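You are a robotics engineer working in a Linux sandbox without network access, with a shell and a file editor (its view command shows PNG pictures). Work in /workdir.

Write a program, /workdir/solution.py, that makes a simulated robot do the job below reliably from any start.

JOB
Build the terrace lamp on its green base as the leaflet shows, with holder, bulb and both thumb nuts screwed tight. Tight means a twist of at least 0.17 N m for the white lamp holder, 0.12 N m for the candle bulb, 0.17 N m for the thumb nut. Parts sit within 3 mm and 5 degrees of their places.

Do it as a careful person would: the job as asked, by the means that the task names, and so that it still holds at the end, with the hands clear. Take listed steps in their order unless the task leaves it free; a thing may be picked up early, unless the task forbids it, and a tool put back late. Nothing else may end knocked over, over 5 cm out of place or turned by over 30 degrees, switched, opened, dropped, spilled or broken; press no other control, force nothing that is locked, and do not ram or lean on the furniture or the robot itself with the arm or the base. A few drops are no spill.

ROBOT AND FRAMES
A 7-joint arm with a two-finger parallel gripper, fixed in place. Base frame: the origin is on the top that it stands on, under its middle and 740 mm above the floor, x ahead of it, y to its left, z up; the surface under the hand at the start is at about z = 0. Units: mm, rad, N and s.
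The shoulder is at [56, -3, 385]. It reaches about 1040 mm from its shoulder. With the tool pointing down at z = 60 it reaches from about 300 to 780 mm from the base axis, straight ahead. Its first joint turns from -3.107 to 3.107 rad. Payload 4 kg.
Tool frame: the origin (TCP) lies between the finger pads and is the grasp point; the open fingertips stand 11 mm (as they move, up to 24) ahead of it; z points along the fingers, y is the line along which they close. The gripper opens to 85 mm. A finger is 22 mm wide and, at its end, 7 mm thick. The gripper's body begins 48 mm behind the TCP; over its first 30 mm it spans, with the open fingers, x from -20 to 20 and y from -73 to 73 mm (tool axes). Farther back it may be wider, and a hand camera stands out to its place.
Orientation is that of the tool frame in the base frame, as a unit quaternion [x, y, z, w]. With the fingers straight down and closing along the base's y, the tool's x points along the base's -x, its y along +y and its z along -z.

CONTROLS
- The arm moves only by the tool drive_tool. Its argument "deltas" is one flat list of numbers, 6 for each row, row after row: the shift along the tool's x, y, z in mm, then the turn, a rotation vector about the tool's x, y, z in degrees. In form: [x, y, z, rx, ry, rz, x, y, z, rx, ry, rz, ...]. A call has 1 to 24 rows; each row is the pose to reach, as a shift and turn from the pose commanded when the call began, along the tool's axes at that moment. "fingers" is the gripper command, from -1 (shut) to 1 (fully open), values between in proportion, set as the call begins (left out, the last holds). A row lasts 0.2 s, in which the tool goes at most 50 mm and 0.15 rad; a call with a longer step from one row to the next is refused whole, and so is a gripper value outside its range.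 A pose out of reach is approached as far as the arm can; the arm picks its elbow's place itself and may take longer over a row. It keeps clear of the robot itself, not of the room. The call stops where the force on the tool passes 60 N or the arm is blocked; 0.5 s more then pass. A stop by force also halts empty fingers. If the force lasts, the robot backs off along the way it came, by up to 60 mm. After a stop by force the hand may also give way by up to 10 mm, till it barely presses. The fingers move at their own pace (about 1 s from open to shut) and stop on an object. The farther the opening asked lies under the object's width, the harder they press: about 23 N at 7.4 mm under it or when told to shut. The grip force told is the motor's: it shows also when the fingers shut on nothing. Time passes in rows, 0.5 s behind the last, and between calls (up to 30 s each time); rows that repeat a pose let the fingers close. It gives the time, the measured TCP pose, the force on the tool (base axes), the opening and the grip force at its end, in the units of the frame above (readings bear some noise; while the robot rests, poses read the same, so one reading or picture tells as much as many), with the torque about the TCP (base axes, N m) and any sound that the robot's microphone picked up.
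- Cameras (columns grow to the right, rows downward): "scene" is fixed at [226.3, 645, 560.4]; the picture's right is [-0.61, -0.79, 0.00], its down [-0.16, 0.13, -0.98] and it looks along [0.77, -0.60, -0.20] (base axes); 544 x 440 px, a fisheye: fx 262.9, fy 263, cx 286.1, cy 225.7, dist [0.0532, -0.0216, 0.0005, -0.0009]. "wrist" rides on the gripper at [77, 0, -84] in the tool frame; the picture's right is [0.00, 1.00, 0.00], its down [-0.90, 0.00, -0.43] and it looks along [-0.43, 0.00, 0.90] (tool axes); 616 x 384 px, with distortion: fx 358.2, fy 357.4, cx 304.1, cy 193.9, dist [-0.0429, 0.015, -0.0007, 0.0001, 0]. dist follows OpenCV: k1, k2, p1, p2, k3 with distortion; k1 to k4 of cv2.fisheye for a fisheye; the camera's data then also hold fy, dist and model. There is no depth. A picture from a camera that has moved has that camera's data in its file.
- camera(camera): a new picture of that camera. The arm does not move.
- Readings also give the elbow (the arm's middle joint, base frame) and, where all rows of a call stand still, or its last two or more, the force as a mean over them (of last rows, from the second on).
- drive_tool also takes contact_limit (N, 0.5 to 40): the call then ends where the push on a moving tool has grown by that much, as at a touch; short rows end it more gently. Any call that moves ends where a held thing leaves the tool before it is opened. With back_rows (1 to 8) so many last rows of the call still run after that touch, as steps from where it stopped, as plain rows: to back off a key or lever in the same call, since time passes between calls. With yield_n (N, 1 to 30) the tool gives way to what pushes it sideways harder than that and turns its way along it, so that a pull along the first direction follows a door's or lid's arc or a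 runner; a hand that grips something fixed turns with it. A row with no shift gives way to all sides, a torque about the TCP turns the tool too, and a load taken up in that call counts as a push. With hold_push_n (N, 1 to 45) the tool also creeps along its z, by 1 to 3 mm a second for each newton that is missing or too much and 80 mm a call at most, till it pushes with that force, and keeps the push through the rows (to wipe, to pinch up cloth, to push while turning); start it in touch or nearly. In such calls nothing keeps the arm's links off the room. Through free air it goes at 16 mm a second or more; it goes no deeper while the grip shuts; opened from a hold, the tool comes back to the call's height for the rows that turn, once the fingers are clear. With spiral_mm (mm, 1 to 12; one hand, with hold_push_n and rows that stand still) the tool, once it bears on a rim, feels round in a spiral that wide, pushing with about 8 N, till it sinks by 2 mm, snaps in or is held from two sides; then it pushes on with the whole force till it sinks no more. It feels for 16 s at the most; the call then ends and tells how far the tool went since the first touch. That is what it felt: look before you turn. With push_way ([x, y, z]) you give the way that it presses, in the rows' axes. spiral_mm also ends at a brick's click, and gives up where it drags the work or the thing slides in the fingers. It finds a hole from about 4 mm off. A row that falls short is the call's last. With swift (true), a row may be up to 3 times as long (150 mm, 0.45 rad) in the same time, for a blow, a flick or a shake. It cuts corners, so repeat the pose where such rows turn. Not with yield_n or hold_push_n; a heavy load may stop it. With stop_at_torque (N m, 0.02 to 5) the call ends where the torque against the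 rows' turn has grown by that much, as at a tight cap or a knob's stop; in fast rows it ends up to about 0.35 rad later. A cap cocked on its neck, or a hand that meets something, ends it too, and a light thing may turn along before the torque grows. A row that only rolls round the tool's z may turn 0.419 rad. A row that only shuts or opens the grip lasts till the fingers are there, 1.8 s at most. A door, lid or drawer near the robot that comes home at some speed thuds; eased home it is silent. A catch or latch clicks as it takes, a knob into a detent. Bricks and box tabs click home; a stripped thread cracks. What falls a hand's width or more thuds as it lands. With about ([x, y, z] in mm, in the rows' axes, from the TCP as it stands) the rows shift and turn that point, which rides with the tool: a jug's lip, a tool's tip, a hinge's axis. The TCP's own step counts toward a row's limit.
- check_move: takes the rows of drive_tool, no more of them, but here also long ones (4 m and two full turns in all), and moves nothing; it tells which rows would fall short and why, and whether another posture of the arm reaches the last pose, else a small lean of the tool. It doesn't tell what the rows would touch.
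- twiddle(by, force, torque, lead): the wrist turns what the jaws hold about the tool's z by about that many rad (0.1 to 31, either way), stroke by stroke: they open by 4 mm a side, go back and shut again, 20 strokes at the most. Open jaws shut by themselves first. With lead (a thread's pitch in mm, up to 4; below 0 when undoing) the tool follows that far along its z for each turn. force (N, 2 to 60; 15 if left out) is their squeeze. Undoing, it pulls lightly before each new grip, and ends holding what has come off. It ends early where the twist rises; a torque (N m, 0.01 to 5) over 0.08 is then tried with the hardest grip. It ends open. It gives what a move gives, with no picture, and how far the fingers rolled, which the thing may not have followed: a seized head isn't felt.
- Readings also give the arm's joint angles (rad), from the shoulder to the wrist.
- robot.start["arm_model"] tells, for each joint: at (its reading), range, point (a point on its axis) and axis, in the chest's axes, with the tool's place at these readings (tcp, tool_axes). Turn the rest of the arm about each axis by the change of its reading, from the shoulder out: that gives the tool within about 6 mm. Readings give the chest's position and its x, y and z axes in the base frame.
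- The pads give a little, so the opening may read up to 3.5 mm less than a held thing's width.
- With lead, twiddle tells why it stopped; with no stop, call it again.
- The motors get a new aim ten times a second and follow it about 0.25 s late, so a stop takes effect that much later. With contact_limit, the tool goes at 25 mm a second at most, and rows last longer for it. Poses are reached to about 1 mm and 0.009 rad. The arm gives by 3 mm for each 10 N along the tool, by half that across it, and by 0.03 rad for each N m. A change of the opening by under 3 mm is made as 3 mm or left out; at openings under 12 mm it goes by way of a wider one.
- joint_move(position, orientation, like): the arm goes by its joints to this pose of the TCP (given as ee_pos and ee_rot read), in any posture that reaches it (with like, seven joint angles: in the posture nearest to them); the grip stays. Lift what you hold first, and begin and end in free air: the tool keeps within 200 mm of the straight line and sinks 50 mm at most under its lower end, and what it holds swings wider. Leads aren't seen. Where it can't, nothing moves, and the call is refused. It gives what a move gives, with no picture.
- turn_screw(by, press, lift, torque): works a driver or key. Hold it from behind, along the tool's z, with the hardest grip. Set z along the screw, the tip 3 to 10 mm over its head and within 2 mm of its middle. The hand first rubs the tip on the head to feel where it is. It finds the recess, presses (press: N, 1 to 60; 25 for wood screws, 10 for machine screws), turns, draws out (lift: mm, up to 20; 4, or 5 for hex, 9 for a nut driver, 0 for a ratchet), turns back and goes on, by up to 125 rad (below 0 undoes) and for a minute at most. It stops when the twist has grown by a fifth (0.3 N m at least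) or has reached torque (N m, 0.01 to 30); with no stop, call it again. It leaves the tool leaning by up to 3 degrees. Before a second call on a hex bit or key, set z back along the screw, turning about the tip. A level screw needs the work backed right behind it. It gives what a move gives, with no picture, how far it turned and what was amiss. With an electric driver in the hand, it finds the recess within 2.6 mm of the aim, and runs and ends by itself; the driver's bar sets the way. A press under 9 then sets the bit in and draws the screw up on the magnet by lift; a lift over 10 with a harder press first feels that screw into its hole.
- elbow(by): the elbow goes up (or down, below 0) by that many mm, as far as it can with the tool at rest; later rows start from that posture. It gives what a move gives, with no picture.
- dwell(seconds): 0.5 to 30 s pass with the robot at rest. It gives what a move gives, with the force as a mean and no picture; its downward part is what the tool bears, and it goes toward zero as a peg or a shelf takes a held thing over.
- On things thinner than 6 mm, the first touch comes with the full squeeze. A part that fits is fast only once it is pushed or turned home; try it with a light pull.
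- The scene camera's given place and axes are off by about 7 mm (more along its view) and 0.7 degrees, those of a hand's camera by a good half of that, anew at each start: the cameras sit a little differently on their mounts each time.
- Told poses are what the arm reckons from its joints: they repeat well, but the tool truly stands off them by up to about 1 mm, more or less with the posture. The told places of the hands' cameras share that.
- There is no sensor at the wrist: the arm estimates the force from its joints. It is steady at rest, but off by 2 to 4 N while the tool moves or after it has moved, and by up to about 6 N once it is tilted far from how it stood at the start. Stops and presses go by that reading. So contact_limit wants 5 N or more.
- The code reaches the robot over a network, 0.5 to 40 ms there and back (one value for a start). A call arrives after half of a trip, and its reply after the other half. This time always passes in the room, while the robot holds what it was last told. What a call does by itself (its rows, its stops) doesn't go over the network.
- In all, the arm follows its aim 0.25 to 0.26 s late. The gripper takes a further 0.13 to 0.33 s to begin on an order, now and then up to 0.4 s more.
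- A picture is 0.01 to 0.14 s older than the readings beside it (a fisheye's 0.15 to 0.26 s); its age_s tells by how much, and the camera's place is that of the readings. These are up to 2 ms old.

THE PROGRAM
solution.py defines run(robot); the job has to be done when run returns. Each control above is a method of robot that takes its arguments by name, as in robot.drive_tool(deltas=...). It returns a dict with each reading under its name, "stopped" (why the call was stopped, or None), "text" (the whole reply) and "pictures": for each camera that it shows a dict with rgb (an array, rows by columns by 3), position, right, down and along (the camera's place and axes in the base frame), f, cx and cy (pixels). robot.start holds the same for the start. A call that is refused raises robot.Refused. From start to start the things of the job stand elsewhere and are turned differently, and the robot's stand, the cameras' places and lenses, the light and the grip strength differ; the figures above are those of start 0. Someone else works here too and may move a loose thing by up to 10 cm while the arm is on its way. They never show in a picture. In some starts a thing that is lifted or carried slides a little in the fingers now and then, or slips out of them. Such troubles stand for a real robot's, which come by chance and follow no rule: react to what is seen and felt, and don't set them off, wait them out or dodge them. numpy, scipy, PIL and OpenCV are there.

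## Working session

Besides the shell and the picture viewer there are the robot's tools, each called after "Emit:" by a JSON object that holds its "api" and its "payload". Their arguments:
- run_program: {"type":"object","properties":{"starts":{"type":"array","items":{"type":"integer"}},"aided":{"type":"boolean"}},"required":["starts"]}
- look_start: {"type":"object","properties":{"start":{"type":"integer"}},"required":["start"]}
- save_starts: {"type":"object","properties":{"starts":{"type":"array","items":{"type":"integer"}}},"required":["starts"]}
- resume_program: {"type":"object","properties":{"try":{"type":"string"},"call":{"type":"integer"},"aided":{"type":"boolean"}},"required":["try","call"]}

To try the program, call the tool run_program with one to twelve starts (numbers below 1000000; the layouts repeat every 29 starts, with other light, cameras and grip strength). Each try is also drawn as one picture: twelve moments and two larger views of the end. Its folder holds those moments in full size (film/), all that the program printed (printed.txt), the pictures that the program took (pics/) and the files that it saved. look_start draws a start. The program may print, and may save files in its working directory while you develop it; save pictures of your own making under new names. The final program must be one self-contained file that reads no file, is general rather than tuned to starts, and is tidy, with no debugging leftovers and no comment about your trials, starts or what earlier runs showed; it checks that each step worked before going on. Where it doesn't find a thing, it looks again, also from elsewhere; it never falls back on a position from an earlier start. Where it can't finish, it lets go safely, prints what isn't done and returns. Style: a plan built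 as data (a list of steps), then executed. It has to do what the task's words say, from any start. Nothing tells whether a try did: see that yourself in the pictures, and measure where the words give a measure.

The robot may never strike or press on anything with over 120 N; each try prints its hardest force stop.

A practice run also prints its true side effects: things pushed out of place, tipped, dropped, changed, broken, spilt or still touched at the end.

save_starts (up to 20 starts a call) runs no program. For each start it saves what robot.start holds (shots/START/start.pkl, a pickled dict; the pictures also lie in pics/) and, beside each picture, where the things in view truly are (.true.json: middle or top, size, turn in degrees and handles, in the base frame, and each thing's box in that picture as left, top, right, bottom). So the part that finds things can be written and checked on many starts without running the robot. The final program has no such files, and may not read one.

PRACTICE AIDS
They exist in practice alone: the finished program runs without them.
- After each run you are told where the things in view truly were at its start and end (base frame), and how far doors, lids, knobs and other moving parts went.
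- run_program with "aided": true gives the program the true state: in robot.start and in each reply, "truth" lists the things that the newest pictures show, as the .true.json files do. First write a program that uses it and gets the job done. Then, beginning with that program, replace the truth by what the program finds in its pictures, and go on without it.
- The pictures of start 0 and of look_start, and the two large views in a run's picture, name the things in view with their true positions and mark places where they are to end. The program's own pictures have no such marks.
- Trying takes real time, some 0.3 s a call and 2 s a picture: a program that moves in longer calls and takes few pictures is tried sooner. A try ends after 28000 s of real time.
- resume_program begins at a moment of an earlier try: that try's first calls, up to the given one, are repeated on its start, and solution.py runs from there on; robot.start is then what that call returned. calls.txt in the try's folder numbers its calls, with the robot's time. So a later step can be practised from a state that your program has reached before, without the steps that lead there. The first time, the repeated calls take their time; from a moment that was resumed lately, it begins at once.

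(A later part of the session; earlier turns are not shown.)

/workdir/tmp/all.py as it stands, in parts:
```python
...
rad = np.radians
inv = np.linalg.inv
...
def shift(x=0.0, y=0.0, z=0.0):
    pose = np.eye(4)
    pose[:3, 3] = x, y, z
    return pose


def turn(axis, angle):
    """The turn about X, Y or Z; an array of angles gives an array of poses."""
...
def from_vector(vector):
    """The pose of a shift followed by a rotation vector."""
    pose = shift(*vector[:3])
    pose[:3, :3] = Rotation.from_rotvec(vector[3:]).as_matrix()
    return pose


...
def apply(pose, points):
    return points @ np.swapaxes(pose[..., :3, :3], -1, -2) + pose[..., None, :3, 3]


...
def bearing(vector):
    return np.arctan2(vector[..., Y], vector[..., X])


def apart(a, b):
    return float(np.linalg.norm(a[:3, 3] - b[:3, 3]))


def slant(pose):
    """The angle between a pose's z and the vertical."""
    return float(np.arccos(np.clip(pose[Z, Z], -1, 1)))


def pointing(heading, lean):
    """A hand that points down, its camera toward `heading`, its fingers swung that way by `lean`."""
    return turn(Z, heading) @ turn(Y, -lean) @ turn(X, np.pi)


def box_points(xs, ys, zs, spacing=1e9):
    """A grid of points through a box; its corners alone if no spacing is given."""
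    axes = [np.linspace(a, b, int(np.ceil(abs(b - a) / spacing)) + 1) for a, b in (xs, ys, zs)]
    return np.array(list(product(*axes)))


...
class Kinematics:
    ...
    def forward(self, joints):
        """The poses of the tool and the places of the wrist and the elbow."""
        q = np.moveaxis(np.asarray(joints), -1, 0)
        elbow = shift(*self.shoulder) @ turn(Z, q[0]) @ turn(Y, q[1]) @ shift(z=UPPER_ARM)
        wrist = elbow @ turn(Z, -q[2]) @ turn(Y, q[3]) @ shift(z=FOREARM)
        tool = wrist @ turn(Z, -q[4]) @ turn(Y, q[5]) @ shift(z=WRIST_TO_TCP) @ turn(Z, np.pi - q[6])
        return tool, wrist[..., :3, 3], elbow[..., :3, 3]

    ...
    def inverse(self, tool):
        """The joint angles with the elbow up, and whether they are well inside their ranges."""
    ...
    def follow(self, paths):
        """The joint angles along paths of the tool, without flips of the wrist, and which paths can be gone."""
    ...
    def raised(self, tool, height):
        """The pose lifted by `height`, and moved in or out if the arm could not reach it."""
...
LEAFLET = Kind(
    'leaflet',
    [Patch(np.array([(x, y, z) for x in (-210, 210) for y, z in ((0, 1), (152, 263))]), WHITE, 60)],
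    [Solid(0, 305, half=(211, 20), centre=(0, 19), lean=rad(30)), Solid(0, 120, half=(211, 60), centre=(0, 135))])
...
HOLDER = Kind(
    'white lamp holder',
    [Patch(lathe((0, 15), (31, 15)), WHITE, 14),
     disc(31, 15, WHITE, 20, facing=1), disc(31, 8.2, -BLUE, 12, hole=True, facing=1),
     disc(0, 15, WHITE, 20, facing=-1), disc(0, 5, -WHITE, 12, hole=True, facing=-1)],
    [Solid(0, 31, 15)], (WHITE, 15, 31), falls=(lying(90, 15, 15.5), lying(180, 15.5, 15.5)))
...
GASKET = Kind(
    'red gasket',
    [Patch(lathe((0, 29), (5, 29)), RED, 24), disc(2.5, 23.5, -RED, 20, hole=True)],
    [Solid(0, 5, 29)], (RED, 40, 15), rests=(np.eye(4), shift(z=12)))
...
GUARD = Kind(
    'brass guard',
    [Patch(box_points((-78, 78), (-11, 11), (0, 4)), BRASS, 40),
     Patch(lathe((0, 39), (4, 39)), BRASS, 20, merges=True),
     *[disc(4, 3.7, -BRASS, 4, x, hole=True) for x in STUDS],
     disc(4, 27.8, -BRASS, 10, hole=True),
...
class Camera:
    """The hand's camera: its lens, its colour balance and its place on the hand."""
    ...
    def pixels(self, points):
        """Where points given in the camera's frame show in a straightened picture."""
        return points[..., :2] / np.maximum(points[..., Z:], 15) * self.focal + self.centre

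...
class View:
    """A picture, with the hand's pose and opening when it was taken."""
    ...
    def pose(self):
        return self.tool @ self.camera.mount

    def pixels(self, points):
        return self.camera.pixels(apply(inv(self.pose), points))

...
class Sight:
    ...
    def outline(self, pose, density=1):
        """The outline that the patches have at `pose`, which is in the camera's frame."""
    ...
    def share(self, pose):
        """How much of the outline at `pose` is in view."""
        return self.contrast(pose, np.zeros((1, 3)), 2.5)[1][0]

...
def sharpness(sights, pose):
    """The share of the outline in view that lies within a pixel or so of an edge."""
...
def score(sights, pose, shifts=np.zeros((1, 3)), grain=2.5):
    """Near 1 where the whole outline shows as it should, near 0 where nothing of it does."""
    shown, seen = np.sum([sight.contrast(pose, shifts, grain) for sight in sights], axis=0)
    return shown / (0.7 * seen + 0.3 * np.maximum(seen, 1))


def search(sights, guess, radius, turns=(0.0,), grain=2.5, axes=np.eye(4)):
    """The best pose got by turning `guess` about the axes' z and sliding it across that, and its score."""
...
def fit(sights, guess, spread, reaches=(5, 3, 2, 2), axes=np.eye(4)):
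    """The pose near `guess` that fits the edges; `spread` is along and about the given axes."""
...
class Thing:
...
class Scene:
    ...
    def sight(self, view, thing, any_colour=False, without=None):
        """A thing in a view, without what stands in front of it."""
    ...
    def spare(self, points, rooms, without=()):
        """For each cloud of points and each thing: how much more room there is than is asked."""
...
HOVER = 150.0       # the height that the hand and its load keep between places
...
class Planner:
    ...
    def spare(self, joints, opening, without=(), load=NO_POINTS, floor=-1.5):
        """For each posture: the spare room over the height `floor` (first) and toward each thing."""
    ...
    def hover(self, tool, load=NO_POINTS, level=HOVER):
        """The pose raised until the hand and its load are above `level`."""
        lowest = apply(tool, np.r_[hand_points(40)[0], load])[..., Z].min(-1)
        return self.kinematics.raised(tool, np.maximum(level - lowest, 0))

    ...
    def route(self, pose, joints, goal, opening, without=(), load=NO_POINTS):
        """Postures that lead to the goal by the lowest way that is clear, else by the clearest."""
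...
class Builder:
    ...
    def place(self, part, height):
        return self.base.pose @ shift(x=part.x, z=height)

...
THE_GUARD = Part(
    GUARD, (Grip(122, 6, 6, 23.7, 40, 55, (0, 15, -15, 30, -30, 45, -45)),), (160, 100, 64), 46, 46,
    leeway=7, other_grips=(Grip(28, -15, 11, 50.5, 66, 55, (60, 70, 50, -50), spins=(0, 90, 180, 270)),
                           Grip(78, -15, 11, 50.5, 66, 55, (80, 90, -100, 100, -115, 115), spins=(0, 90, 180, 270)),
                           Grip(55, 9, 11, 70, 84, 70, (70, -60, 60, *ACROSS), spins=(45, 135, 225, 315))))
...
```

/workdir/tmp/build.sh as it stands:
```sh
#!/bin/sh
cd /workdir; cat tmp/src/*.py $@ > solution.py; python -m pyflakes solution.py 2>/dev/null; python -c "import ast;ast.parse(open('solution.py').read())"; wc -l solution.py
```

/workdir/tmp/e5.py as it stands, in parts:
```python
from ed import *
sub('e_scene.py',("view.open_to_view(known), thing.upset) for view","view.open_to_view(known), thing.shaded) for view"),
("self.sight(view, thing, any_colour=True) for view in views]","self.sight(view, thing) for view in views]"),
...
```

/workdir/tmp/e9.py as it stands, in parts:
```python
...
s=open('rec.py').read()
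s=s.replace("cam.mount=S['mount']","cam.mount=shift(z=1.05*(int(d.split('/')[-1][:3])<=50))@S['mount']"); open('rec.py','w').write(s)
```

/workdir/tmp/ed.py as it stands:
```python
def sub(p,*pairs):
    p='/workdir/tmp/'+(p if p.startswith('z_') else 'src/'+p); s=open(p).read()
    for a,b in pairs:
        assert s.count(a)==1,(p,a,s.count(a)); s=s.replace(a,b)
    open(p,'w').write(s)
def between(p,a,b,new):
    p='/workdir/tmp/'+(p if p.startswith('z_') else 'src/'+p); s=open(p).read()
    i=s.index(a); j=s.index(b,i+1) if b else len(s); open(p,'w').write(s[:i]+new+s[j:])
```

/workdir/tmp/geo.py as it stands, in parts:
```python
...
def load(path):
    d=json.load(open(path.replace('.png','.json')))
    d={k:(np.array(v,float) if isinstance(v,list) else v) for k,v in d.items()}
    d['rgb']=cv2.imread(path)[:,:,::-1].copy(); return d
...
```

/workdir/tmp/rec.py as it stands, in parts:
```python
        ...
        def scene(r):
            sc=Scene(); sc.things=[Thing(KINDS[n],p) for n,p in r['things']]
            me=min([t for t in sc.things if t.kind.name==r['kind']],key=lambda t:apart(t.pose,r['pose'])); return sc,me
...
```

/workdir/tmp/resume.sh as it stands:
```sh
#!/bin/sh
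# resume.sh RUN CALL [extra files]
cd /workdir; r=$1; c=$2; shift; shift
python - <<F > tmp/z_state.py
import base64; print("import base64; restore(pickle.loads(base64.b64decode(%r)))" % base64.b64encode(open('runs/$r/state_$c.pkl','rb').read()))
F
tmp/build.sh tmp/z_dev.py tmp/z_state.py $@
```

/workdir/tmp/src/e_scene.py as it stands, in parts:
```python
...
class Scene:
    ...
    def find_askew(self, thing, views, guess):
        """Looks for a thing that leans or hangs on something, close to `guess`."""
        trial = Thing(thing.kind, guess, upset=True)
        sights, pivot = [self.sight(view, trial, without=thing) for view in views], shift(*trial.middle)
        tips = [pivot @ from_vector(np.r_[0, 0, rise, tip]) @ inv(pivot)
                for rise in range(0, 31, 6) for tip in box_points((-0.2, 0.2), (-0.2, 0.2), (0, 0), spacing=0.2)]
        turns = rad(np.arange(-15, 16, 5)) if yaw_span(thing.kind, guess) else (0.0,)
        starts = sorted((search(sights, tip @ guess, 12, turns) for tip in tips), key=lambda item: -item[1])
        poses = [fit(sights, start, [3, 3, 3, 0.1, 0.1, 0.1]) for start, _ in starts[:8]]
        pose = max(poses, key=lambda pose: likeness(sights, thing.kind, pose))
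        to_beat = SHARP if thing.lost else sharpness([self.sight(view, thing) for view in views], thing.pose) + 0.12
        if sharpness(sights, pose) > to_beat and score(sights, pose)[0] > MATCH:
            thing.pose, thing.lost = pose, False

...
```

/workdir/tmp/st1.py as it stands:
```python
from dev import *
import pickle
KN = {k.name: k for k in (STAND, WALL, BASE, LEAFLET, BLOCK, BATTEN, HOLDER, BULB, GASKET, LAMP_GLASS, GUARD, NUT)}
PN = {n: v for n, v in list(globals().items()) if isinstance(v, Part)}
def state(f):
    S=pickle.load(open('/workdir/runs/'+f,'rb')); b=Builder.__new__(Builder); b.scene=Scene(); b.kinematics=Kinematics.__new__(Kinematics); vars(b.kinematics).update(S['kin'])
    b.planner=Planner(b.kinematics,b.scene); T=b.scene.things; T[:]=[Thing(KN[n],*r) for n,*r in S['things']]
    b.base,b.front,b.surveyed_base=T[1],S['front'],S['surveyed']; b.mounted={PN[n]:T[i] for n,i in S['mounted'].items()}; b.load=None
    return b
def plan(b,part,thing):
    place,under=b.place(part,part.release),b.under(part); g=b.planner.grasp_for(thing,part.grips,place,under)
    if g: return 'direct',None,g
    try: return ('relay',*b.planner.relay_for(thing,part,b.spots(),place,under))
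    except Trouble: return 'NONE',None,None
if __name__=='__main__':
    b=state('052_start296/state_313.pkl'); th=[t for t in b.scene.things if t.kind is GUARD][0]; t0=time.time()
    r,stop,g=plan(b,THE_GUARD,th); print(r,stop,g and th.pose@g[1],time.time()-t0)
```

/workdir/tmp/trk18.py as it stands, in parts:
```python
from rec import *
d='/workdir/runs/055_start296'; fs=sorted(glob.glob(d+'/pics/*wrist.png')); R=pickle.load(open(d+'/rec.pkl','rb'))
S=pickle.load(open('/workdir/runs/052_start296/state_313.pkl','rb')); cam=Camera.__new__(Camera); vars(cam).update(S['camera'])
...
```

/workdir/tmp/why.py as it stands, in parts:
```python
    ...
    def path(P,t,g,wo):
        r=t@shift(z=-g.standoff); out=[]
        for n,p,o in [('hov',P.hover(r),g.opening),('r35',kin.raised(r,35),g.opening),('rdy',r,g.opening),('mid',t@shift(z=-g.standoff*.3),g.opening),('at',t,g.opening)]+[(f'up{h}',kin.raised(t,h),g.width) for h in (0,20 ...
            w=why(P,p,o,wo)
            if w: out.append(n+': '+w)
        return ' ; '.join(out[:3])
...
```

```bash
cd /workdir && grep " rev " runs/059_start316/log.txt | tail -48 | cut -c1-70
```

```text
   rev   60.0 w33.3 g0.1 Mz -0.100 F [0.8, -0.6, 0.0]
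   rev  -60.0 w23.2 g28.0 Mz -0.250 F [1.1, 1.0, -0.7]
   rev   60.0 w33.3 g0.1 Mz -0.130 F [-0.2, -0.3, -1.0]
   rev  -60.0 w24.8 g28.0 Mz -0.083 F [2.5, 1.7, -0.8]
   rev   60.0 w33.6 g0.1 Mz -0.071 F [-0.4, 0.3, 0.0]
   rev  -60.0 w24.8 g27.6 Mz -0.171 F [0.6, -0.5, 0.2]
   rev   60.0 w32.8 g0.0 Mz -0.090 F [1.2, -0.5, -0.3]
   rev  -60.0 w23.2 g27.9 Mz -0.125 F [2.7, -0.6, -0.1]
   rev   60.0 w33.3 g0.1 Mz -0.090 F [-1.1, 0.4, -0.5]
   rev  -60.0 w23.2 g27.6 Mz -0.109 F [-0.7, 3.0, 0.1]
   rev   60.0 w33.3 g0.1 Mz -0.100 F [0.1, 0.1, -0.9]
   rev  -60.0 w24.8 g27.5 Mz -0.072 F [1.2, 0.9, -0.9]
   rev   60.0 w32.8 g0.0 Mz -0.120 F [-0.3, 0.1, 0.3]
   rev  -60.0 w24.3 g28.6 Mz -0.127 F [-1.9, 1.8, 0.3]
   rev   60.0 w33.6 g0.0 Mz -0.031 F [0.5, 0.3, -0.4]
   rev  -60.0 w23.2 g27.9 Mz -0.238 F [-2.1, 0.8, 1.4]
   rev   60.0 w33.3 g0.0 Mz -0.130 F [0.1, -0.4, -0.2]
   rev  -60.0 w24.8 g27.5 Mz -0.144 F [3.8, 0.3, -1.0]
   rev   60.0 w33.6 g0.1 Mz -0.040 F [0.3, 1.0, 0.1]
   rev  -60.0 w24.8 g27.7 Mz 0.139 F [0.4, 0.4, -0.5]
   rev   60.0 w33.6 g0.0 Mz -0.161 F [-0.1, 1.1, -1.4]
   rev  -60.0 w23.2 g27.9 Mz -0.193 F [2.4, 0.3, -0.9]
   rev   60.0 w33.3 g0.1 Mz -0.130 F [-0.2, 0.3, -0.6]
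   rev  -60.0 w23.2 g27.6 Mz -0.111 F [2.1, -1.4, -0.6]
   rev   60.0 w33.3 g0.0 Mz -0.210 F [0.8, 0.1, -1.2]
   rev  -60.0 w24.8 g27.8 Mz -0.063 F [2.4, 1.4, -0.8]
   rev   60.0 w33.6 g0.0 Mz -0.200 F [-0.5, 0.2, -1.3]
   rev  -60.0 w24.8 g27.8 Mz -0.152 F [2.9, 0.5, -0.5]
   rev   60.0 w33.6 g0.1 Mz -0.090 F [0.1, 0.2, 0.6]
   rev  -60.0 w24.3 g27.9 Mz 0.132 F [-1.3, 1.9, -0.7]
   rev   60.0 w33.3 g0.1 Mz -0.120 F [0.6, -0.1, -2.4]
   rev  -60.0 w24.0 g27.7 Mz 0.104 F [-1.2, 2.7, 0.5]
   rev   60.0 w32.8 g0.1 Mz -0.256 F [1.0, -0.5, -0.9]
   rev  -60.0 w24.3 g27.4 Mz 0.129 F [2.0, 0.5, -0.5]
   rev   60.0 w33.3 g0.1 Mz -0.240 F [0.4, -0.2, -1.4]
   rev   -5.0 w23.2 g27.7 Mz -0.060 F [1.9, -0.3, -1.0]
   rev   -5.0 w23.7 g28.5 Mz 0.198 F [0.6, 0.8, 0.0]
   rev   -5.0 w24.0 g28.1 Mz 0.160 F [-2.2, 1.4, -0.5]
   rev   -5.0 w24.3 g28.5 Mz 0.228 F [-2.2, 2.3, 2.1]
   rev   -5.0 w24.8 g28.3 Mz 0.247 F [-3.6, 4.2, 1.9]
   rev   -5.0 w24.8 g27.9 Mz 0.091 F [-2.8, 5.8, 0.9]
   rev   -5.0 w24.3 g28.0 Mz -0.222 F [-6.8, 7.1, 3.2]
   rev   -5.0 w24.0 g27.5 Mz -0.102 F [-5.2, 6.5, 1.8]
   rev   -5.0 w23.2 g27.2 Mz -0.159 F [-5.6, 5.9, 0.4]
   rev   -5.0 w23.2 g28.0 Mz -0.208 F [-5.8, 6.8, 0.9]
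   rev   -5.0 w23.2 g27.5 Mz -0.141 F [-5.4, 6.4, 1.6]
   rev   -5.0 w24.0 g27.3 Mz 0.081 F [-5.2, 4.4, 1.0]
   rev   60.0 w32.8 g0.2 Mz -0.219 F [-0.1, -0.3, 0.6]
```

```bash
cd /workdir && for s in 302 304 305; do echo "--- $s"; grep -E "==|DROP|TROUBLE|examined" runs/057_start$s/log.txt | cut -c1-150 | awk '/DROP brass|DROP white/{f=1; n=0} f&&n++<7'; ls runs/057_start$s | grep state | tr '\n' ' '; done
```

```text
--- 302
   DROP white lamp holder above from [  0.1   0.2 149.3] c54
   TROUBLE the white lamp holder has slipped out c56 p15 w0.0 ['mount', 'lower', 'carry_over', 'check_load']
== set the holder on the base c64 t147.2 cpu39
   examined upset white lamp holder 90 err [  4.8 -86.8 -29. ] tilt 0 p19
   TROUBLE the fingers missed the white lamp holder c83 p21 w0.0 ['mount', 'take', 'lift', 'shut']
== set the holder on the base c87 t189.8 cpu47
   examined upset white lamp holder 101 err [ 78.3 -44.5 -29.5] tilt 0 p24
state_109.pkl state_120.pkl state_143.pkl state_154.pkl state_34.pkl state_64.pkl state_87.pkl state_98.pkl --- 304
   DROP white lamp holder way from [ 93.1  45.  149.4] c51
   TROUBLE the white lamp holder has slipped out c54 p15 w0.0 ['mount', 'lower', 'carry_over', 'check_load']
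== set the holder on the base c62 t139.7 cpu41
   examined upset white lamp holder 0  p19
== screw the holder tight c109 t209.8 cpu48
== set the bulb in the holder c125 t313.4 cpu48
   examined upset candle bulb 82  p34
   DROP brass guard above from [  0.6  -0.  159.7] c335
   TROUBLE the brass guard has slipped out c337 p74 w0.0 ['mount', 'lower', 'carry_over', 'check_load']
== put the guard over the glass and the studs c345 t783.2 cpu78
   examined upset LOST brass guard 95 err [ 11.7   3.7 -89.1] tilt 5 p78
   examined upset LOST brass guard 95 err [  6.2   1.5 -89.1] tilt 5 p82
   TROUBLE it is not clear how the brass guard lies c367 p82 w85.3 ['mount', 'take', 'locate']
== put the guard over the glass and the studs c369 t899.7 cpu173
state_109.pkl state_125.pkl state_166.pkl state_169.pkl state_185.pkl state_234.pkl state_264.pkl state_313.pkl state_34.pkl state_345.pkl state_369.pkl state_419.pkl state_469.pkl state_519.pkl state_569.pkl state_619.pkl state_62.pkl --- 305
   DROP white lamp holder above from [ -46.  -231.1  164.5] c90
   TROUBLE the white lamp holder has slipped out c92 p22 w0.0 ['take', 'lay_down', 'carry_over', 'check_load']
== set the holder on the base c102 t228.8 cpu50
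   examined upset white lamp holder 90 err [-0.3 -0.1  0. ] tilt 90 p26
== screw the holder tight c153 t307.1 cpu54
== set the bulb in the holder c171 t414.1 cpu54
   examined candle bulb 101 err [-0.2 -0.2  0. ] tilt 102 p39
   DROP brass guard above from [  0.4   0.2 159.6] c433
   TROUBLE the brass guard has slipped out c435 p91 w0.0 ['mount', 'lower', 'carry_over', 'check_load']
== put the guard over the glass and the studs c443 t962.0 cpu84
   examined upset LOST brass guard 0 err [ -4.9   3.5 -25.7] tilt 5 p101
   examined upset LOST brass guard 119 err [-66.8  40.2 -82.8] tilt 5 p106
   TROUBLE it is not clear how the brass guard lies c494 p106 w85.2 ['mount', 'take', 'locate']
== put the guard over the glass and the studs c496 t1149.2 cpu178
state_102.pkl state_153.pkl state_171.pkl state_217.pkl state_237.pkl state_277.pkl state_280.pkl state_308.pkl state_34.pkl state_413.pkl state_443.pkl state_496.pkl state_549.pkl state_56.pkl state_602.pkl state_655.pkl state_708.pkl state_761.pkl 
```

```bash
cd /workdir && tmp/resume.sh 057_start304 345
```

```text
1719 solution.py
```

Emit:
{"api": "resume_program", "payload": {"try": "057_start304", "call": 345, "aided": true}}

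```text
start 304: the program ran to its end; ended at 4301 s after 633 calls; force stops 0; side effects: none; picture: runs/060_start304/film.png
truly, at the start (base frame, mm): red gasket middle [360.0, 130.0, 15.0], turned -90.0 degrees; lamp glass middle [758.0, -4.0, 56.0], turned -156.0 degrees; brass guard middle [869.0, 48.0, 64.0], turned -97.0 degrees; white lamp holder middle [333.0, -29.0, 16.0], turned 7.0 degrees; candle bulb middle [432.0, 182.0, 18.0], turned -146.0 degrees; thumb nut middle [473.0, -116.0, 7.0], turned 107.0 degrees; thumb nut middle [525.0, -88.0, 7.0], turned -29.0 degrees; leaflet middle [457.0, 361.0, 133.0], turned -6.0 degrees
truly, at the end (base frame, mm): red gasket middle [541.0, 70.0, 39.0], turned -178.0 degrees; lamp glass middle [540.0, 70.0, 97.0], turned 154.0 degrees; brass guard middle [545.0, 70.0, 135.0], turned -173.0 degrees; white lamp holder middle [540.0, 70.0, 52.0], turned 37.0 degrees; candle bulb middle [540.0, 70.0, 92.0], turned 42.0 degrees; thumb nut middle [473.0, -116.0, 7.0], turned 107.0 degrees; thumb nut middle [525.0, -88.0, 7.0], turned -29.0 degrees; leaflet middle [456.0, 366.0, 133.0], turned -7.0 degrees
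Could not put the guard over the glass and the studs: the brass guard is nowhere to be seen.
Not done: put the guard over the glass and the studs; set the first thumb nut on its stud; screw the first thumb nut tight; set the second thumb nut on its stud; screw the second thumb nut tight; take the hand away
```

```bash
cd /workdir && cut -c1-170 runs/060_start304/log.txt | head -50; ls runs/060_start304/pics | head -20; cat tmp/ex3.py
```

```text
== put the guard over the glass and the studs c1 t784.2 cpu1
   inspect p1 [0.  0.  1.1 0.1 0.1] 0.12 0.44 []
   inspect p2 [-0.1  0.2  0.8  0.3  0.1] 0.1 0.44 []
   inspect p3 [ 0.  -0.1 -0.8 -0.2 -0.1] 0.22 0.57 []
   inspect p4 [-0.1  0.3  1.9  0.3  0.5] 0.24 0.6 []
   inspect p5 [-0.  -0.1 -0.5 -0.1  0.2] 0.24 0.54 []
   inspect p6 [ 0.   0.   0.8 -0.  -0. ] 0.22 0.55 []
   examined upset LOST brass guard 0 err [ -4.9  -0.6 -25.4] tilt 5 p9
   TROUBLE the brass guard is nowhere to be seen c78 p22 w85.3 ['mount', 'take', 'locate', 'seek']
== put the guard over the glass and the studs c80 t1210.9 cpu313
   inspect p23 [-0.  -0.   0.1 -0.   0. ] 0.06 0.02 []
   inspect p24 [ 0.1  0.   0.9  0.  -0. ] 0.11 0.44 []
   inspect p25 [-0.1 -0.2 -0.9 -0.2  0. ] 0.2 0.57 []
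   inspect p26 [-0.2  0.2  1.9  0.1  0.6] 0.24 0.6 []
   inspect p27 [ 0.2 -0.   0.3 -0.  -0.3] 0.22 0.54 []
   inspect p28 [ 0.   0.1  0.8  0.  -0.1] 0.23 0.54 []
   examined upset LOST brass guard 0 err [ -4.9  -0.5 -25.4] tilt 5 p31
   TROUBLE the brass guard is nowhere to be seen c157 p44 w85.3 ['mount', 'take', 'locate', 'seek']
== put the guard over the glass and the studs c159 t1649.4 cpu638
   inspect p45 [-0.   0.   0.1  0.   0. ] 0.03 0.02 []
   inspect p46 [ 0. -0. -0.  0. -0.] 0.11 0.41 []
   inspect p47 [ 0.1 -0.4 -1.9 -0.7  0. ] 0.22 0.55 []
   inspect p48 [-0.3  0.2  1.9  0.1  0.6] 0.24 0.6 []
   inspect p49 [ 0.2 -0.1 -0.1 -0.1 -0.1] 0.23 0.54 []
   inspect p50 [-0.   0.   0.8  0.  -0. ] 0.23 0.54 []
   examined upset LOST brass guard 0 err [ -4.7  -0.5 -25.4] tilt 5 p53
   TROUBLE the brass guard is nowhere to be seen c236 p66 w85.3 ['mount', 'take', 'locate', 'seek']
== put the guard over the glass and the studs c238 t2091.6 cpu964
   inspect p67 [-0.  0.  0.  0.  0.] 0.03 0.02 []
   inspect p68 [-0.   0.1  0.5  0.2  0.1] 0.1 0.44 []
   inspect p69 [-0.1 -0.1 -0.8 -0.1  0.1] 0.21 0.57 []
   inspect p70 [-0.1  0.   1.4 -0.   0.5] 0.23 0.6 []
   inspect p71 [-0.  -0.1 -0.9 -0.1  0.1] 0.25 0.54 []
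   inspect p72 [ 0.1  0.   0.4  0.1 -0.1] 0.23 0.54 []
   examined upset LOST brass guard 0 err [ -5.   -0.8 -25.4] tilt 5 p75
   TROUBLE the brass guard is nowhere to be seen c315 p88 w85.3 ['mount', 'take', 'locate', 'seek']
== put the guard over the glass and the studs c317 t2539.3 cpu1292
   inspect p89 [ 0.  -0.  -0.1 -0.  -0. ] 0.04 0.04 []
   inspect p90 [-0.1  0.2  0.5  0.4  0.2] 0.1 0.44 []
   inspect p91 [-0.  -0.4 -2.  -0.7  0. ] 0.24 0.54 []
   inspect p92 [-0.4  0.1  1.4 -0.   0.7] 0.23 0.6 []
   inspect p93 [ 0.1 -0.   0.4 -0.1 -0.3] 0.23 0.56 []
   inspect p94 [ 0.   0.   0.2  0.1 -0. ] 0.23 0.54 []
   examined upset LOST brass guard 0 err [ -5.   -0.5 -25.4] tilt 5 p97
   TROUBLE the brass guard is nowhere to be seen c394 p110 w85.3 ['mount', 'take', 'locate', 'seek']
== put the guard over the glass and the studs c396 t2983.3 cpu1629
   inspect p111 [-0.  0.  0.  0.  0.] 0.04 0.02 []
   inspect p112 [-0.1  0.2  0.4  0.3  0.1] 0.1 0.44 []
   inspect p113 [ 0.  -0.4 -1.8 -0.7 -0. ] 0.21 0.55 []
   inspect p114 [-0.2  0.2  1.9  0.1  0.6] 0.24 0.6 []
1002_wrist.json
1002_wrist.png
1006_wrist.json
1006_wrist.png
1009_wrist.json
1009_wrist.png
1012_wrist.json
1012_wrist.png
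1015_wrist.json
1015_wrist.png
1019_wrist.json
1019_wrist.png
1024_wrist.json
1024_wrist.png
1027_wrist.json
1027_wrist.png
1030_wrist.json
1030_wrist.png
1033_wrist.json
1033_wrist.png
from st1 import *
def cases(pat,word='examined upset'):
  for d in sorted(glob.glob('/workdir/runs/'+pat+'*')):
    run=d[14:]; L=open(d+'/log.txt').read().split('\n'); fs=sorted(glob.glob(d+'/pics/*wrist.png')); c=None; seen=set()
    for l in L:
        if l.startswith('=='):
            x=int(re.search(r' c(\d+) t',l)[1])
            if os.path.exists(f'{d}/state_{x}.pkl'): c=x
        if word in l and c and 'err' in l:
            p=int(re.search(r' p(\d+)',l)[1]); b=state(f'{run}/state_{c}.pkl'); S=pickle.load(open(f'{d}/state_{c}.pkl','rb')); cam=Camera.__new__(Camera); vars(cam).update(S['camera'])
            kind=[k for n,k in KN.items() if n in l][0]; part=[q for q in PN.values() if q.kind is kind and q not in b.mounted][0]
            th=min((t for t in b.scene.things if t.loose and t.kind is kind),key=lambda t:(not t.upset,apart(t.pose,b.place(part,0))))
            yield run[1:3]+run[9:]+'p%d'%p,b,part,th,[View(cam,geo.load(f),85) for f in fs[p-2:p+1]],l.strip()
if __name__=='__main__':
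    for name,b,part,th,V,l in cases(sys.argv[1]):
        if int(name.split('p')[1])>118: continue
        ax=sum(v.pose[:3,3]+260*v.pose[:3,2] for v in V)/3; th.pose=shift(ax[0],ax[1]); th.lost=th.upset=True
        b.scene.find(th,V,150); S=[b.scene.sight(v,th) for v in V]
        print(name,l[15:75],'=>','LOST' if th.lost else '%d s%.2f sh%.2f'%(np.degrees(slant(th.pose)),score(S,th.pose)[0],sharpness(S,th.pose)),flush=True)
```

```bash
cd /workdir/tmp && cat > hang.py <<'E'
from st1 import *
d='/workdir/runs/060_start304'; b=state('057_start304/state_345.pkl'); S=pickle.load(open('/workdir/runs/057_start304/state_345.pkl','rb'))
cam=Camera.__new__(Camera); vars(cam).update(S['camera'])
fs=sorted(glob.glob(d+'/pics/*wrist.png'),key=lambda f:int(os.path.basename(f).split('_')[0]))
V=[View(cam,geo.load(f),85) for f in fs[6:9]]
th=[t for t in b.scene.things if t.kind is GUARD][0]
if __name__=='__main__':
    from PIL import Image
    th.pose=b.place(THE_GUARD,46); th.upset=True; th.lost=False
    true=shift(545,70,135)@turn(Z,rad(-173))@shift(z=-63.5)
    ims=[]
    for v,f in zip(V,fs[6:9]):
        im=(np.clip(v.rgb*110,0,255)).astype(np.uint8).copy(); s=b.scene.sight(v,Thing(GUARD,true,upset=True),without=th)
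        im[s.mask==0]//=2
        o=s.outline(inv(v.pose)@true,4); 
        for p in v.pixels(apply(true,o.points)): cv2.circle(im,tuple(p.round().astype(int)),1,(255,0,255),-1)
        ims.append(im); print(s.share(true))
    Image.fromarray(np.vstack([np.hstack(ims[:2]),np.hstack([ims[2],ims[2]*0])])).save('/workdir/tmp/hang.png')
E
python hang.py
```

```text
0.6623376623376623
0.8048780487804879
0.8292682926829268
```

View /workdir/tmp/hang.png

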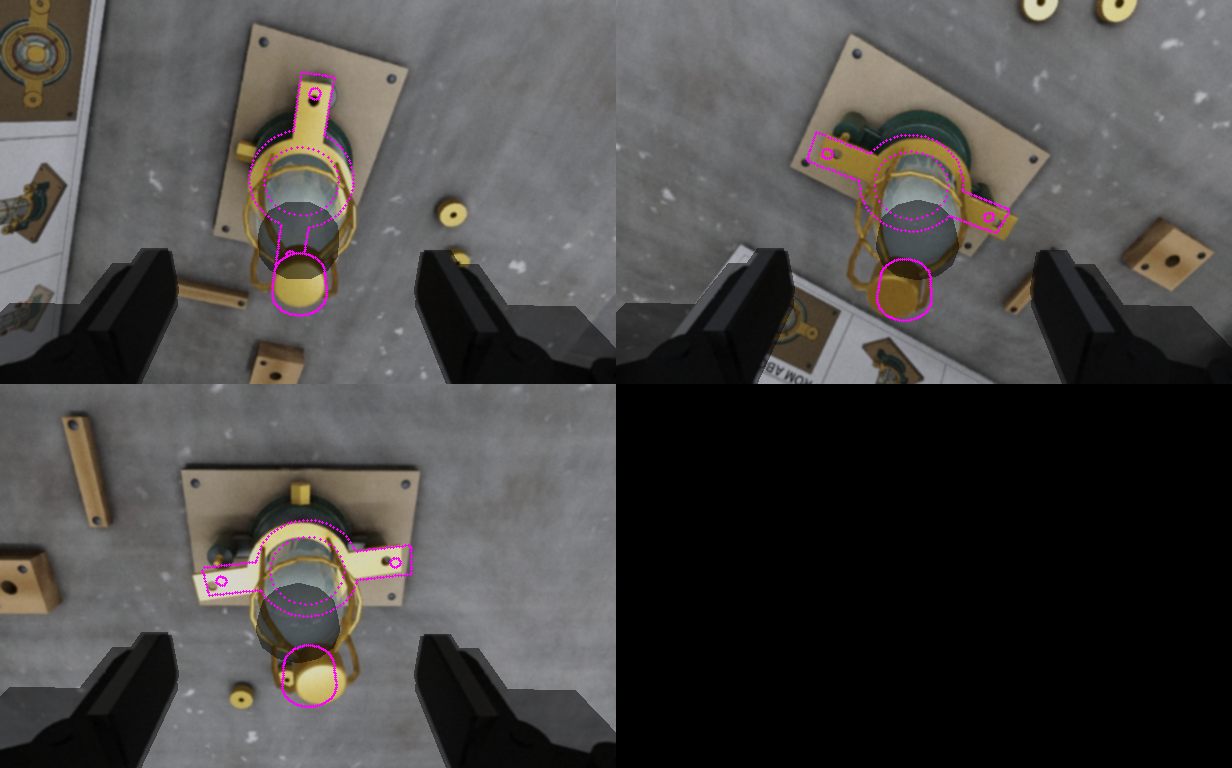

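```bash
cd /workdir/tmp && cat > hang2.py <<'E'
from hang import *
true=shift(545,70,135)@turn(Y,rad(5))@turn(Z,rad(-173))@shift(z=-63.5)
guess=b.place(THE_GUARD,46)
for nm,g in (('true',true),('guess',guess)):
  for anyc in (True,False):
    trial=Thing(GUARD,g,upset=anyc); S=[b.scene.sight(v,trial,without=th) for v in V]
    p=fit(S,true,[3,3,3,.1,.1,.1]); print(nm,anyc,apply(p,np.array([[0,0,63.5]])).round(1),np.degrees(slant(p)).round(1),score(S,p)[0].round(2),round(sharpness(S,p),2),[round(sharpness([s],p),2) for s in S])
E
python hang2.py
```

```text
true True [[544.5  70.2 134.7]] 5.1 0.96 0.71 [np.float64(0.78), np.float64(0.72), np.float64(0.66)]
true False [[544.6  70.2 134.8]] 5.3 0.88 0.63 [np.float64(0.76), np.float64(0.64), np.float64(0.53)]
guess True [[544.5  70.2 134.7]] 5.1 0.97 0.76 [np.float64(0.83), np.float64(0.79), np.float64(0.67)]
guess False [[544.6  70.2 134.9]] 5.3 0.89 0.66 [np.float64(0.8), np.float64(0.69), np.float64(0.52)]
```

```bash
cd /workdir/tmp && cat > hang3.py <<'E'
from hang import *
guess=b.place(THE_GUARD,46)
trial=Thing(GUARD,guess,upset=True); sights=[b.scene.sight(v,trial,without=th) for v in V]; pivot=shift(*trial.middle); print(trial.middle)
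t0=time.time()
tips = [pivot @ from_vector(np.r_[0, 0, rise, tip]) @ inv(pivot) for rise in range(0, 31, 6) for tip in box_points((-0.2, 0.2), (-0.2, 0.2), (0, 0), spacing=0.2)]
turns = rad(np.arange(-15, 16, 5))
starts = sorted((search(sights, tip @ guess, 12, turns) for tip in tips), key=lambda item: -item[1]); print(time.time()-t0)
for s,v in starts[:12]:
    out=[apply(s,np.array([[0,0,63.5]]))[0].round(),round(np.degrees(slant(s))),round(v,2)]
    for R in ((5,3,2,2),(12,8,5,3,2,2)):
        p=fit(sights,s,[3,3,3,.1,.1,.1],R); out+=['|',apply(p,np.array([[0,0,63.5]]))[0].round(),round(np.degrees(slant(p))),score(sights,p)[0].round(2),round(sharpness(sights,p),2)]
    print(*out)
print(time.time()-t0)
E
python hang3.py
```

```text
[539.12  69.55  81.87]
1.7060906887054443
[539.  70. 128.] 0 0.77 | [541.  70. 131.] 2 0.79 0.4 | [544.  70. 135.] 5 0.97 0.76
[549.  72. 134.] 0 0.75 | [549.  71. 134.] 0 0.74 0.36 | [547.  71. 134.] 2 0.8 0.42
[539.  83. 127.] 11 0.75 | [540.  83. 129.] 12 0.77 0.35 | [543.  82. 133.] 13 0.82 0.45
[539.  83. 133.] 11 0.74 | [538.  83. 131.] 12 0.77 0.3 | [543.  81. 134.] 11 0.83 0.46
[550.  70. 127.] 11 0.74 | [550.  69. 128.] 12 0.75 0.34 | [550.  68. 129.] 11 0.74 0.32
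[539.  70. 122.] 0 0.73 | [539.  69. 124.] 1 0.76 0.22 | [544.  70. 135.] 5 0.97 0.75
[547.  66. 115.] 11 0.73 | [548.  65. 115.] 10 0.67 0.25 | [548.  65. 118.] 10 0.67 0.26
[550.  70. 121.] 11 0.72 | [549.  70. 123.] 12 0.73 0.27 | [550.  67. 128.] 11 0.75 0.33
[547.  66. 109.] 11 0.72 | [547.  66. 110.] 11 0.72 0.22 | [547.  63. 111.] 11 0.71 0.26
[547.  83. 114.] 16 0.72 | [546.  83. 117.] 16 0.73 0.23 | [546.  83. 118.] 16 0.72 0.26
[538.  80. 121.] 11 0.72 | [537.  80. 121.] 11 0.71 0.19 | [537.  81. 127.] 14 0.73 0.31
[555.  68. 139.] 11 0.71 | [552.  68. 141.] 11 0.7 0.34 | [550.  69. 139.] 9 0.78 0.39
3.026810646057129
```

```bash
cd /workdir/tmp && python - <<'E'
from ed import *
sub('e_scene.py',("        poses = [fit(sights, start, [3, 3, 3, 0.1, 0.1, 0.1]) for start, _ in starts[:8]]\n","        poses = [fit(sights, start, [3, 3, 3, 0.1, 0.1, 0.1], reaches)\n                 for (start, _), reaches in product(starts[:8], [(5, 3, 2, 2), (12, 8, 5, 3, 2, 2)])]\n"))
import pickle,glob,numpy as np
for d in ['057_start304','060_start304']:
    R=pickle.load(open(f'/workdir/runs/{d}/rec.pkl','rb')); last=None
    for r in R:
        L=[t for t in r['truth'] if t['name']=='leaflet']
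        if L and (last is None or np.linalg.norm(np.array(L[0]['centre'])-last)>.5): last=np.array(L[0]['centre']); print(d,r['pic'],r['kind'],last)
# all runs: leaflet, block, batten displacement
for d in sorted(glob.glob('/workdir/runs/05[1-8]*')):
    try: R=pickle.load(open(d+'/rec.pkl','rb'))
    except Exception: continue
    last=None
    for r in R:
        L=[t for t in r['truth'] if t['name']=='leaflet']
        if L:
            c=np.array(L[0]['centre'])
            if last is not None and np.linalg.norm(c-last)>.9: print('MOVED',d[14:],r['pic'],r['kind'],c-last)
            last=c
E
```

```text
057_start304 14 white lamp holder [457. 361. 133.]
057_start304 50 red gasket [456. 366. 133.]
060_start304 1 brass guard [456. 366. 133.]
MOVED 052_start298 96 lamp glass [1. 0. 0.]
MOVED 057_start304 50 red gasket [-1.  5.  0.]
```

```bash
cd /workdir/tmp && awk '/== set the bulb/{f=1} /== stand the glass/{f=0} f' ../runs/057_start304/log.txt | cut -c1-190 | head -40; python - <<'E'
import pickle,numpy as np
R=pickle.load(open('/workdir/runs/057_start304/rec.pkl','rb'))
print([(r['pic'],[t['centre'] for t in r['truth'] if t['name']=='leaflet']) for r in R if r['pic']<52])
E
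```

```text
== set the bulb in the holder c125 t313.4 cpu48
   examined upset candle bulb 82  p34
  reach candle bulb [420.8 210.9  31.2] lean 27 q [ 0.7  1.   0.   2.3 -0.4 -0.6 -0.2] c134
   reached 
   load p37 c147 w34.8 [-0.2 -0.   0.3] [-0.2  0.2 -0.1] at [  65.8 -151.1   11.3] 82.0 
   DROP candle bulb above from [ -0.    0.3 149.1] c156
   TROUBLE the candle bulb has slipped out c158 p38 w0.0 ['mount', 'lower', 'carry_over', 'check_load']
== set the bulb in the holder c166 t391.2 cpu54
   inspect p40 [-0.3 -0.2  0.3 -0.1  0.3] 0.79 1.0 []
== screw the bulb tight c169 t393.0 cpu54
  reach candle bulb [539.   69.7 112.2] lean 0 q [0.1 0.8 0.  1.7 0.  0.6 0.1] c169
   reached 
   [180] twiddle stop: the twist at the wrist rose to the torque asked for   [1.3, 3.3, 1.3] 2.094
   inspect p43 [ 0.   0.7  0.6  0.3 -0.2] 0.77 1.0 []
== lay the gasket round the collar c185 t501.3 cpu54
   examined upset red gasket 0  p46
  reach red gasket [408.6 164.   24.5] lean 40 q [ 1.   1.1  0.   2.2 -1.3 -0.7 -0.3] c194
   reached 
   load p49 c210 w5.2 [ 0.2  0.  -0.3] [0.6 0.1 0.4] at [136.1 -66.7   0.5] 0.0 err [ 0.6 -0.3  0.1] tilt 178
   load p50 c221 w5.2 [-1.1 -0.1 -0.9] [ 0.6  0.5 -1. ] at [ -1.2  -0.  151.2] 1.4 err [-0.7 -1.6  0.8] tilt 178
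   load p51 c225 w5.2 [-1.1 -0.  -0.9] [ 0.6  0.5 -1. ] at [  0.2   0.9 139.9] 0.1 err [-0.3 -1.3  1.5] tilt 179
   load p52 c229 w5.2 [-1.  -0.  -0.9] [ 0.7  0.5 -0.9] at [ -0.4   0.6 121.6] 0.1 err [-0.7 -1.3  1.2] tilt 179
   inspect p53 [-0.1 -0.2  1.2 -0.  -0. ] 0.9 0.27 [([540.0, 70.0, 39.0], 180)]
[(14, [[457.0, 361.0, 133.0]]), (23, []), (24, []), (25, []), (26, []), (27, []), (28, []), (31, []), (37, []), (40, []), (43, []), (49, [[457.0, 361.0, 133.0]]), (50, [[456.0, 366.0, 133.0]]), (51, [[456.0, 366.0, 133.0]])]
```

```bash
cd /workdir/tmp && cat st1.py; sed -n '208,223p' ../runs/057_start304/calls.txt | tr '\n' ';'; cat > touch1.py <<'E'
from st1 import *
np.set_printoptions(precision=1,suppress=True,linewidth=200)
b=state('057_start304/state_185.pkl')
R=pickle.load(open('/workdir/runs/057_start304/rec.pkl','rb'))
r49=[r for r in R if r['pic']==49][0]; r50=[r for r in R if r['pic']==50][0]
L=[t for t in b.scene.things if t.kind is LEAFLET][0]
print('leaf',apply(L.pose,np.array([[0,76,132]])),np.degrees(bearing(L.pose[:3,0])))
K=b.kinematics; P=b.planner
load=apply(inv(r49['tool'])@r49['pose'],GASKET.hull)
hov=P.hover(shift(z=20)@r49['tool'],load)
G=[t for t in b.scene.things if t.kind is GASKET]
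names=['floor']+[t.kind.name for t in b.scene.things if not t.lost and t not in G]
for nm,p in (('grasp',r49['tool']),('hover',hov),('over',r50['tool'])):
    q=K.inverse(p)[0]; s=P.spare(q,5,G,load); print(nm,p[:3,3],p[:3,2],q,[(n,round(x,1)) for n,x in zip(names,s) if x<12])
q0=K.inverse(hov)[0]; st=P.route(hov,q0,r50['tool'],5,G,load); print(np.array(st))
for a,c in zip([q0]+st,st):
    for q in np.linspace(a,c,8): s=P.spare(q,5,G,load); print(K.forward(q)[0][:3,3],[(n,round(x,1)) for n,x in zip(names,s) if x<12])
E
python touch1.py
```

```text
from dev import *
import pickle
KN = {k.name: k for k in (STAND, WALL, BASE, LEAFLET, BLOCK, BATTEN, HOLDER, BULB, GASKET, LAMP_GLASS, GUARD, NUT)}
PN = {n: v for n, v in list(globals().items()) if isinstance(v, Part)}
def state(f):
    S=pickle.load(open('/workdir/runs/'+f,'rb')); b=Builder.__new__(Builder); b.scene=Scene(); b.kinematics=Kinematics.__new__(Kinematics); vars(b.kinematics).update(S['kin'])
    b.planner=Planner(b.kinematics,b.scene); T=b.scene.things; T[:]=[Thing(KN[n],*r) for n,*r in S['things']]
    b.base,b.front,b.surveyed_base=T[1],S['front'],S['surveyed']; b.mounted={PN[n]:T[i] for n,i in S['mounted'].items()}; b.load=None
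    return b
def plan(b,part,thing):
    place,under=b.place(part,part.release),b.under(part); g=b.planner.grasp_for(thing,part.grips,place,under)
    if g: return 'direct',None,g
    try: return ('relay',*b.planner.relay_for(thing,part,b.spots(),place,under))
    except Trouble: return 'NONE',None,None
if __name__=='__main__':
    b=state('052_start296/state_313.pkl'); th=[t for t in b.scene.things if t.kind is GUARD][0]; t0=time.time()
    r,stop,g=plan(b,THE_GUARD,th); print(r,stop,g and th.pose@g[1],time.time()-t0)
208 543.2 s drive_tool;209 544.2 s dwell;210 544.2 s camera;211 545.4 s drive_tool;212 547.1 s drive_tool;213 550.4 s joint_move;214 553.3 s joint_move;215 556.1 s joint_move;216 559.1 s joint_move;217 561.0 s joint_move;218 562.9 s joint_move;219 564.2 s joint_move;220 565.2 s dwell;221 565.2 s camera;222 566.1 s drive_tool;223 567.1 s drive_tool;leaf [[452.9 340.4 134.9]] -5.551579207407905
grasp [410.3 162.5  26.3] [ 0.6 -0.3 -0.8] [ 1.   1.1  0.   2.2 -1.3 -0.7 -0.3] [('floor', np.float64(-5.9)), ('green base', np.float64(-2.1)), ('batten', np.float64(1.1))]
hover [410.3 162.5 175.7] [ 0.6 -0.3 -0.8] [ 1.   0.6  0.   2.3 -1.7 -0.7  0.3] []
over [566.9  76.5 175.8] [-0.  -0.6 -0.8] [ 0.5  1.   0.   1.3  0.6  1.3 -2.4] []
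[[ 1.   0.6  0.   2.3 -1.  -0.3 -0.3]
 [ 1.   0.5  0.   2.3 -0.4  0.1 -1. ]
 [ 1.   0.4  0.   2.2  0.3  0.5 -1.6]
 [ 1.   0.3  0.   2.2  1.   0.8 -2.3]
 [ 0.7  0.6  0.   1.7  0.8  1.2 -2.3]
 [ 0.5  0.8  0.   1.3  0.6  1.5 -2.3]
 [ 0.5  1.   0.   1.3  0.6  1.3 -2.4]]
[410.3 162.5 175.7] []
[415.9 190.5 173.5] []
[417.9 217.9 172.1] []
[416.6 244.1 171.5] []
[412.2 268.6 171.4] []
[405.  290.9 171.7] []
[395.4 310.7 172.2] []
[383.8 327.6 172.8] [('leaflet', np.float64(4.1))]
[383.8 327.6 172.8] [('leaflet', np.float64(4.1))]
[370.7 341.3 173.4] [('leaflet', np.float64(-6.9))]
[356.7 351.7 173.9] [('leaflet', np.float64(-14.8))]
[342.3 358.7 174.2] [('leaflet', np.float64(-20.0))]
[328.  362.2 174.4] [('leaflet', np.float64(-22.2))]
[314.4 362.4 174.4] [('leaflet', np.float64(-21.3))]
[301.9 359.3 174.3] [('leaflet', np.float64(-17.4))]
[291.1 353.2 174.2] [('leaflet', np.float64(-10.8))]
[291.1 353.2 174.2] [('leaflet', np.float64(-10.8))]
[282.3 344.3 174.3] [('leaflet', np.float64(-1.7))]
[275.9 333.  174.6] [('leaflet', np.float64(9.7))]
[272.3 319.6 175.5] []
[271.6 304.7 177.1] []
[273.9 288.6 179.8] []
[279.3 271.7 183.6] []
[287.8 254.6 188.9] []
[287.8 254.6 188.9] []
[299.1 237.7 195.9] []
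[313.1 221.5 205. ] []
[329.5 206.3 216.2] []
[347.9 192.5 229.7] []
[367.9 180.4 245.8] []
[388.8 170.4 264.4] []
[410.3 162.5 285.7] []
[410.3 162.5 285.7] []
[427.2 160.2 289.5] []
[443.2 156.8 292.7] []
[458.3 152.5 295.2] []
[472.4 147.4 297.2] []
[485.5 141.7 298.5] []
[497.7 135.4 299.1] []
[509.  128.7 299.2] []
[509.  128.7 299.2] []
[519.5 121.6 298.7] []
[529.1 114.3 297.6] []
[537.9 106.9 296.1] []
[546.1  99.3 294.1] []
[553.6  91.7 291.6] []
[560.5  84.1 288.8] []
[566.9  76.5 285.7] []
[566.9  76.5 285.7] []
[568.3  76.8 270.1] []
[569.3  77.  254.4] []
[569.8  77.1 238.7] []
[569.8  77.1 223. ] []
[569.3  77.  207.3] []
[568.3  76.8 191.5] []
[566.9  76.5 175.8] []
```

```bash
cd /workdir/tmp && cat dev.py | head -20; cat > route1.py <<'E'
from st1 import *
np.set_printoptions(precision=1,suppress=True,linewidth=200)
rng=np.random.default_rng(0); res=[]; lens=[]; t0=time.time()
runs=sorted(glob.glob('/workdir/runs/051_*')+glob.glob('/workdir/runs/058_*'))
def merit(b,q,stops,load):
    st=[q]+list(stops); path=np.concatenate([np.linspace(a,c,20)[1:] for a,c in zip(st,st[1:]+st[-1:])])
    s=b.planner.spare(path,30,(),load,HOVER-25); m=s.min(-1); names=['floor']+[t.kind.name for t in b.scene.things if not t.lost]
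    return m.min()-min(m[0],m[-1],8),names[s.min(0).argmin()],s[:,1:].min(),s[:,0].min()
for d in runs:
    f=sorted(glob.glob(d+'/state_*.pkl'),key=lambda f:int(f.split('_')[-1][:-4]))[4]; b=state(f[14:]); P=b.planner; K=b.kinematics
    load=apply(shift(z=20)@turn(Y,.5),HOLDER.hull*2)
    def sample_pose(at_lamp):
        while 1:
            p=b.base.pose[:3,3] if at_lamp else apply(b.front,np.array([[rng.uniform(-330,330),rng.uniform(-220,120),0]]))[0]
            t=shift(*p[:2],100 if at_lamp else 20)@pointing(rng.uniform(0,6.3),rad(rng.uniform(-65,58)))
            up=np.stack([t,K.raised(t,50),K.raised(t,100),P.hover(t,load)]); q,ok=K.follow(up)
            if ok and P.spare(q[1:],30).min()>=0: return up[-1],q[-1]
    for i in range(int(sys.argv[1])):
        (p,q),(g,_)=sample_pose(i%2),sample_pose(1-i%2); st=P.route(p,q,g,30,(),load); m=merit(b,q,st,load); res.append(m); lens.append(len(st))
        assert apart(K.forward(st[-1])[0],g)<1
M=np.array([m[0] for m in res]); O=np.array([m[2] for m in res]); F=np.array([m[3] for m in res])
print(len(M),'merit<-1',(M<-1).sum(),'things<0',(O<0).sum(),'<-10',(O<-10).sum(),'floor<-20',(F<-20).sum(),'stops',np.mean(lens).round(2),'t',round(time.time()-t0))
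print([(round(m[0]),m[1]) for m in res if m[0]<-8])
E
OMP_NUM_THREADS=1 python route1.py 40
```

```text
"""development helpers: load the modules as one namespace, load saved pictures, draw overlays"""
import sys, glob, json, os, time, re
sys.path[:0]=['/workdir/tmp']
import geo
from lay import layout
SRC=sorted(glob.glob('/workdir/tmp/src/*.py'))
exec(compile(''.join(open(f).read() for f in SRC),'/workdir/tmp/all.py','exec'))
open('/workdir/tmp/all.py','w').write(''.join(open(f).read() for f in SRC))
np.set_printoptions(precision=2,suppress=True,linewidth=200)
def load_run(d,opening=85.1):
    fs=sorted(glob.glob(d+'/pics/*wrist.png')); ps=[geo.load(f) for f in fs]
    told=Camera.told_pose(ps[0]); R=turn(Y,np.pi)
    tool=moved_to(R,told[:3,3]-R[:3,:3]@[76.7,0,-85.4])
    cam=Camera(ps[0],tool)
    return cam,[View(cam,p,opening) for p in ps[1:]],fs[1:]
def draw(view,items,centre=None,half=(60,45),k=3,label=''):
    im=np.clip(view.rgb[:,:,::-1]*115,0,255).astype(np.uint8)
    if centre is None: o=np.zeros(2); size=(int(616*k),int(384*k))
    else: o=view.pixels(np.array([centre]))[0]-half; size=(int(2*half[0]*k),int(2*half[1]*k))
    im=cv2.warpAffine(im,np.array([[k,0,-o[0]*k],[0,k,-o[1]*k]],float),size,flags=cv2.INTER_CUBIC)
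880 merit<-1 26 things<0 17 <-10 10 floor<-20 4 stops 3.29 t 64
[(-58, 'floor'), (-33, 'leaflet'), (-14, 'floor'), (-25, 'leaflet'), (-16, 'leaflet'), (-23, 'floor'), (-10, 'stand'), (-12, 'wall'), (-26, 'leaflet'), (-44, 'wall'), (-36, 'leaflet'), (-31, 'floor'), (-15, 'stand'), (-83, 'floor'), (-22, 'floor'), (-11, 'leaflet'), (-36, 'leaflet'), (-34, 'leaflet'), (-36, 'leaflet'), (-32, 'leaflet')]
```

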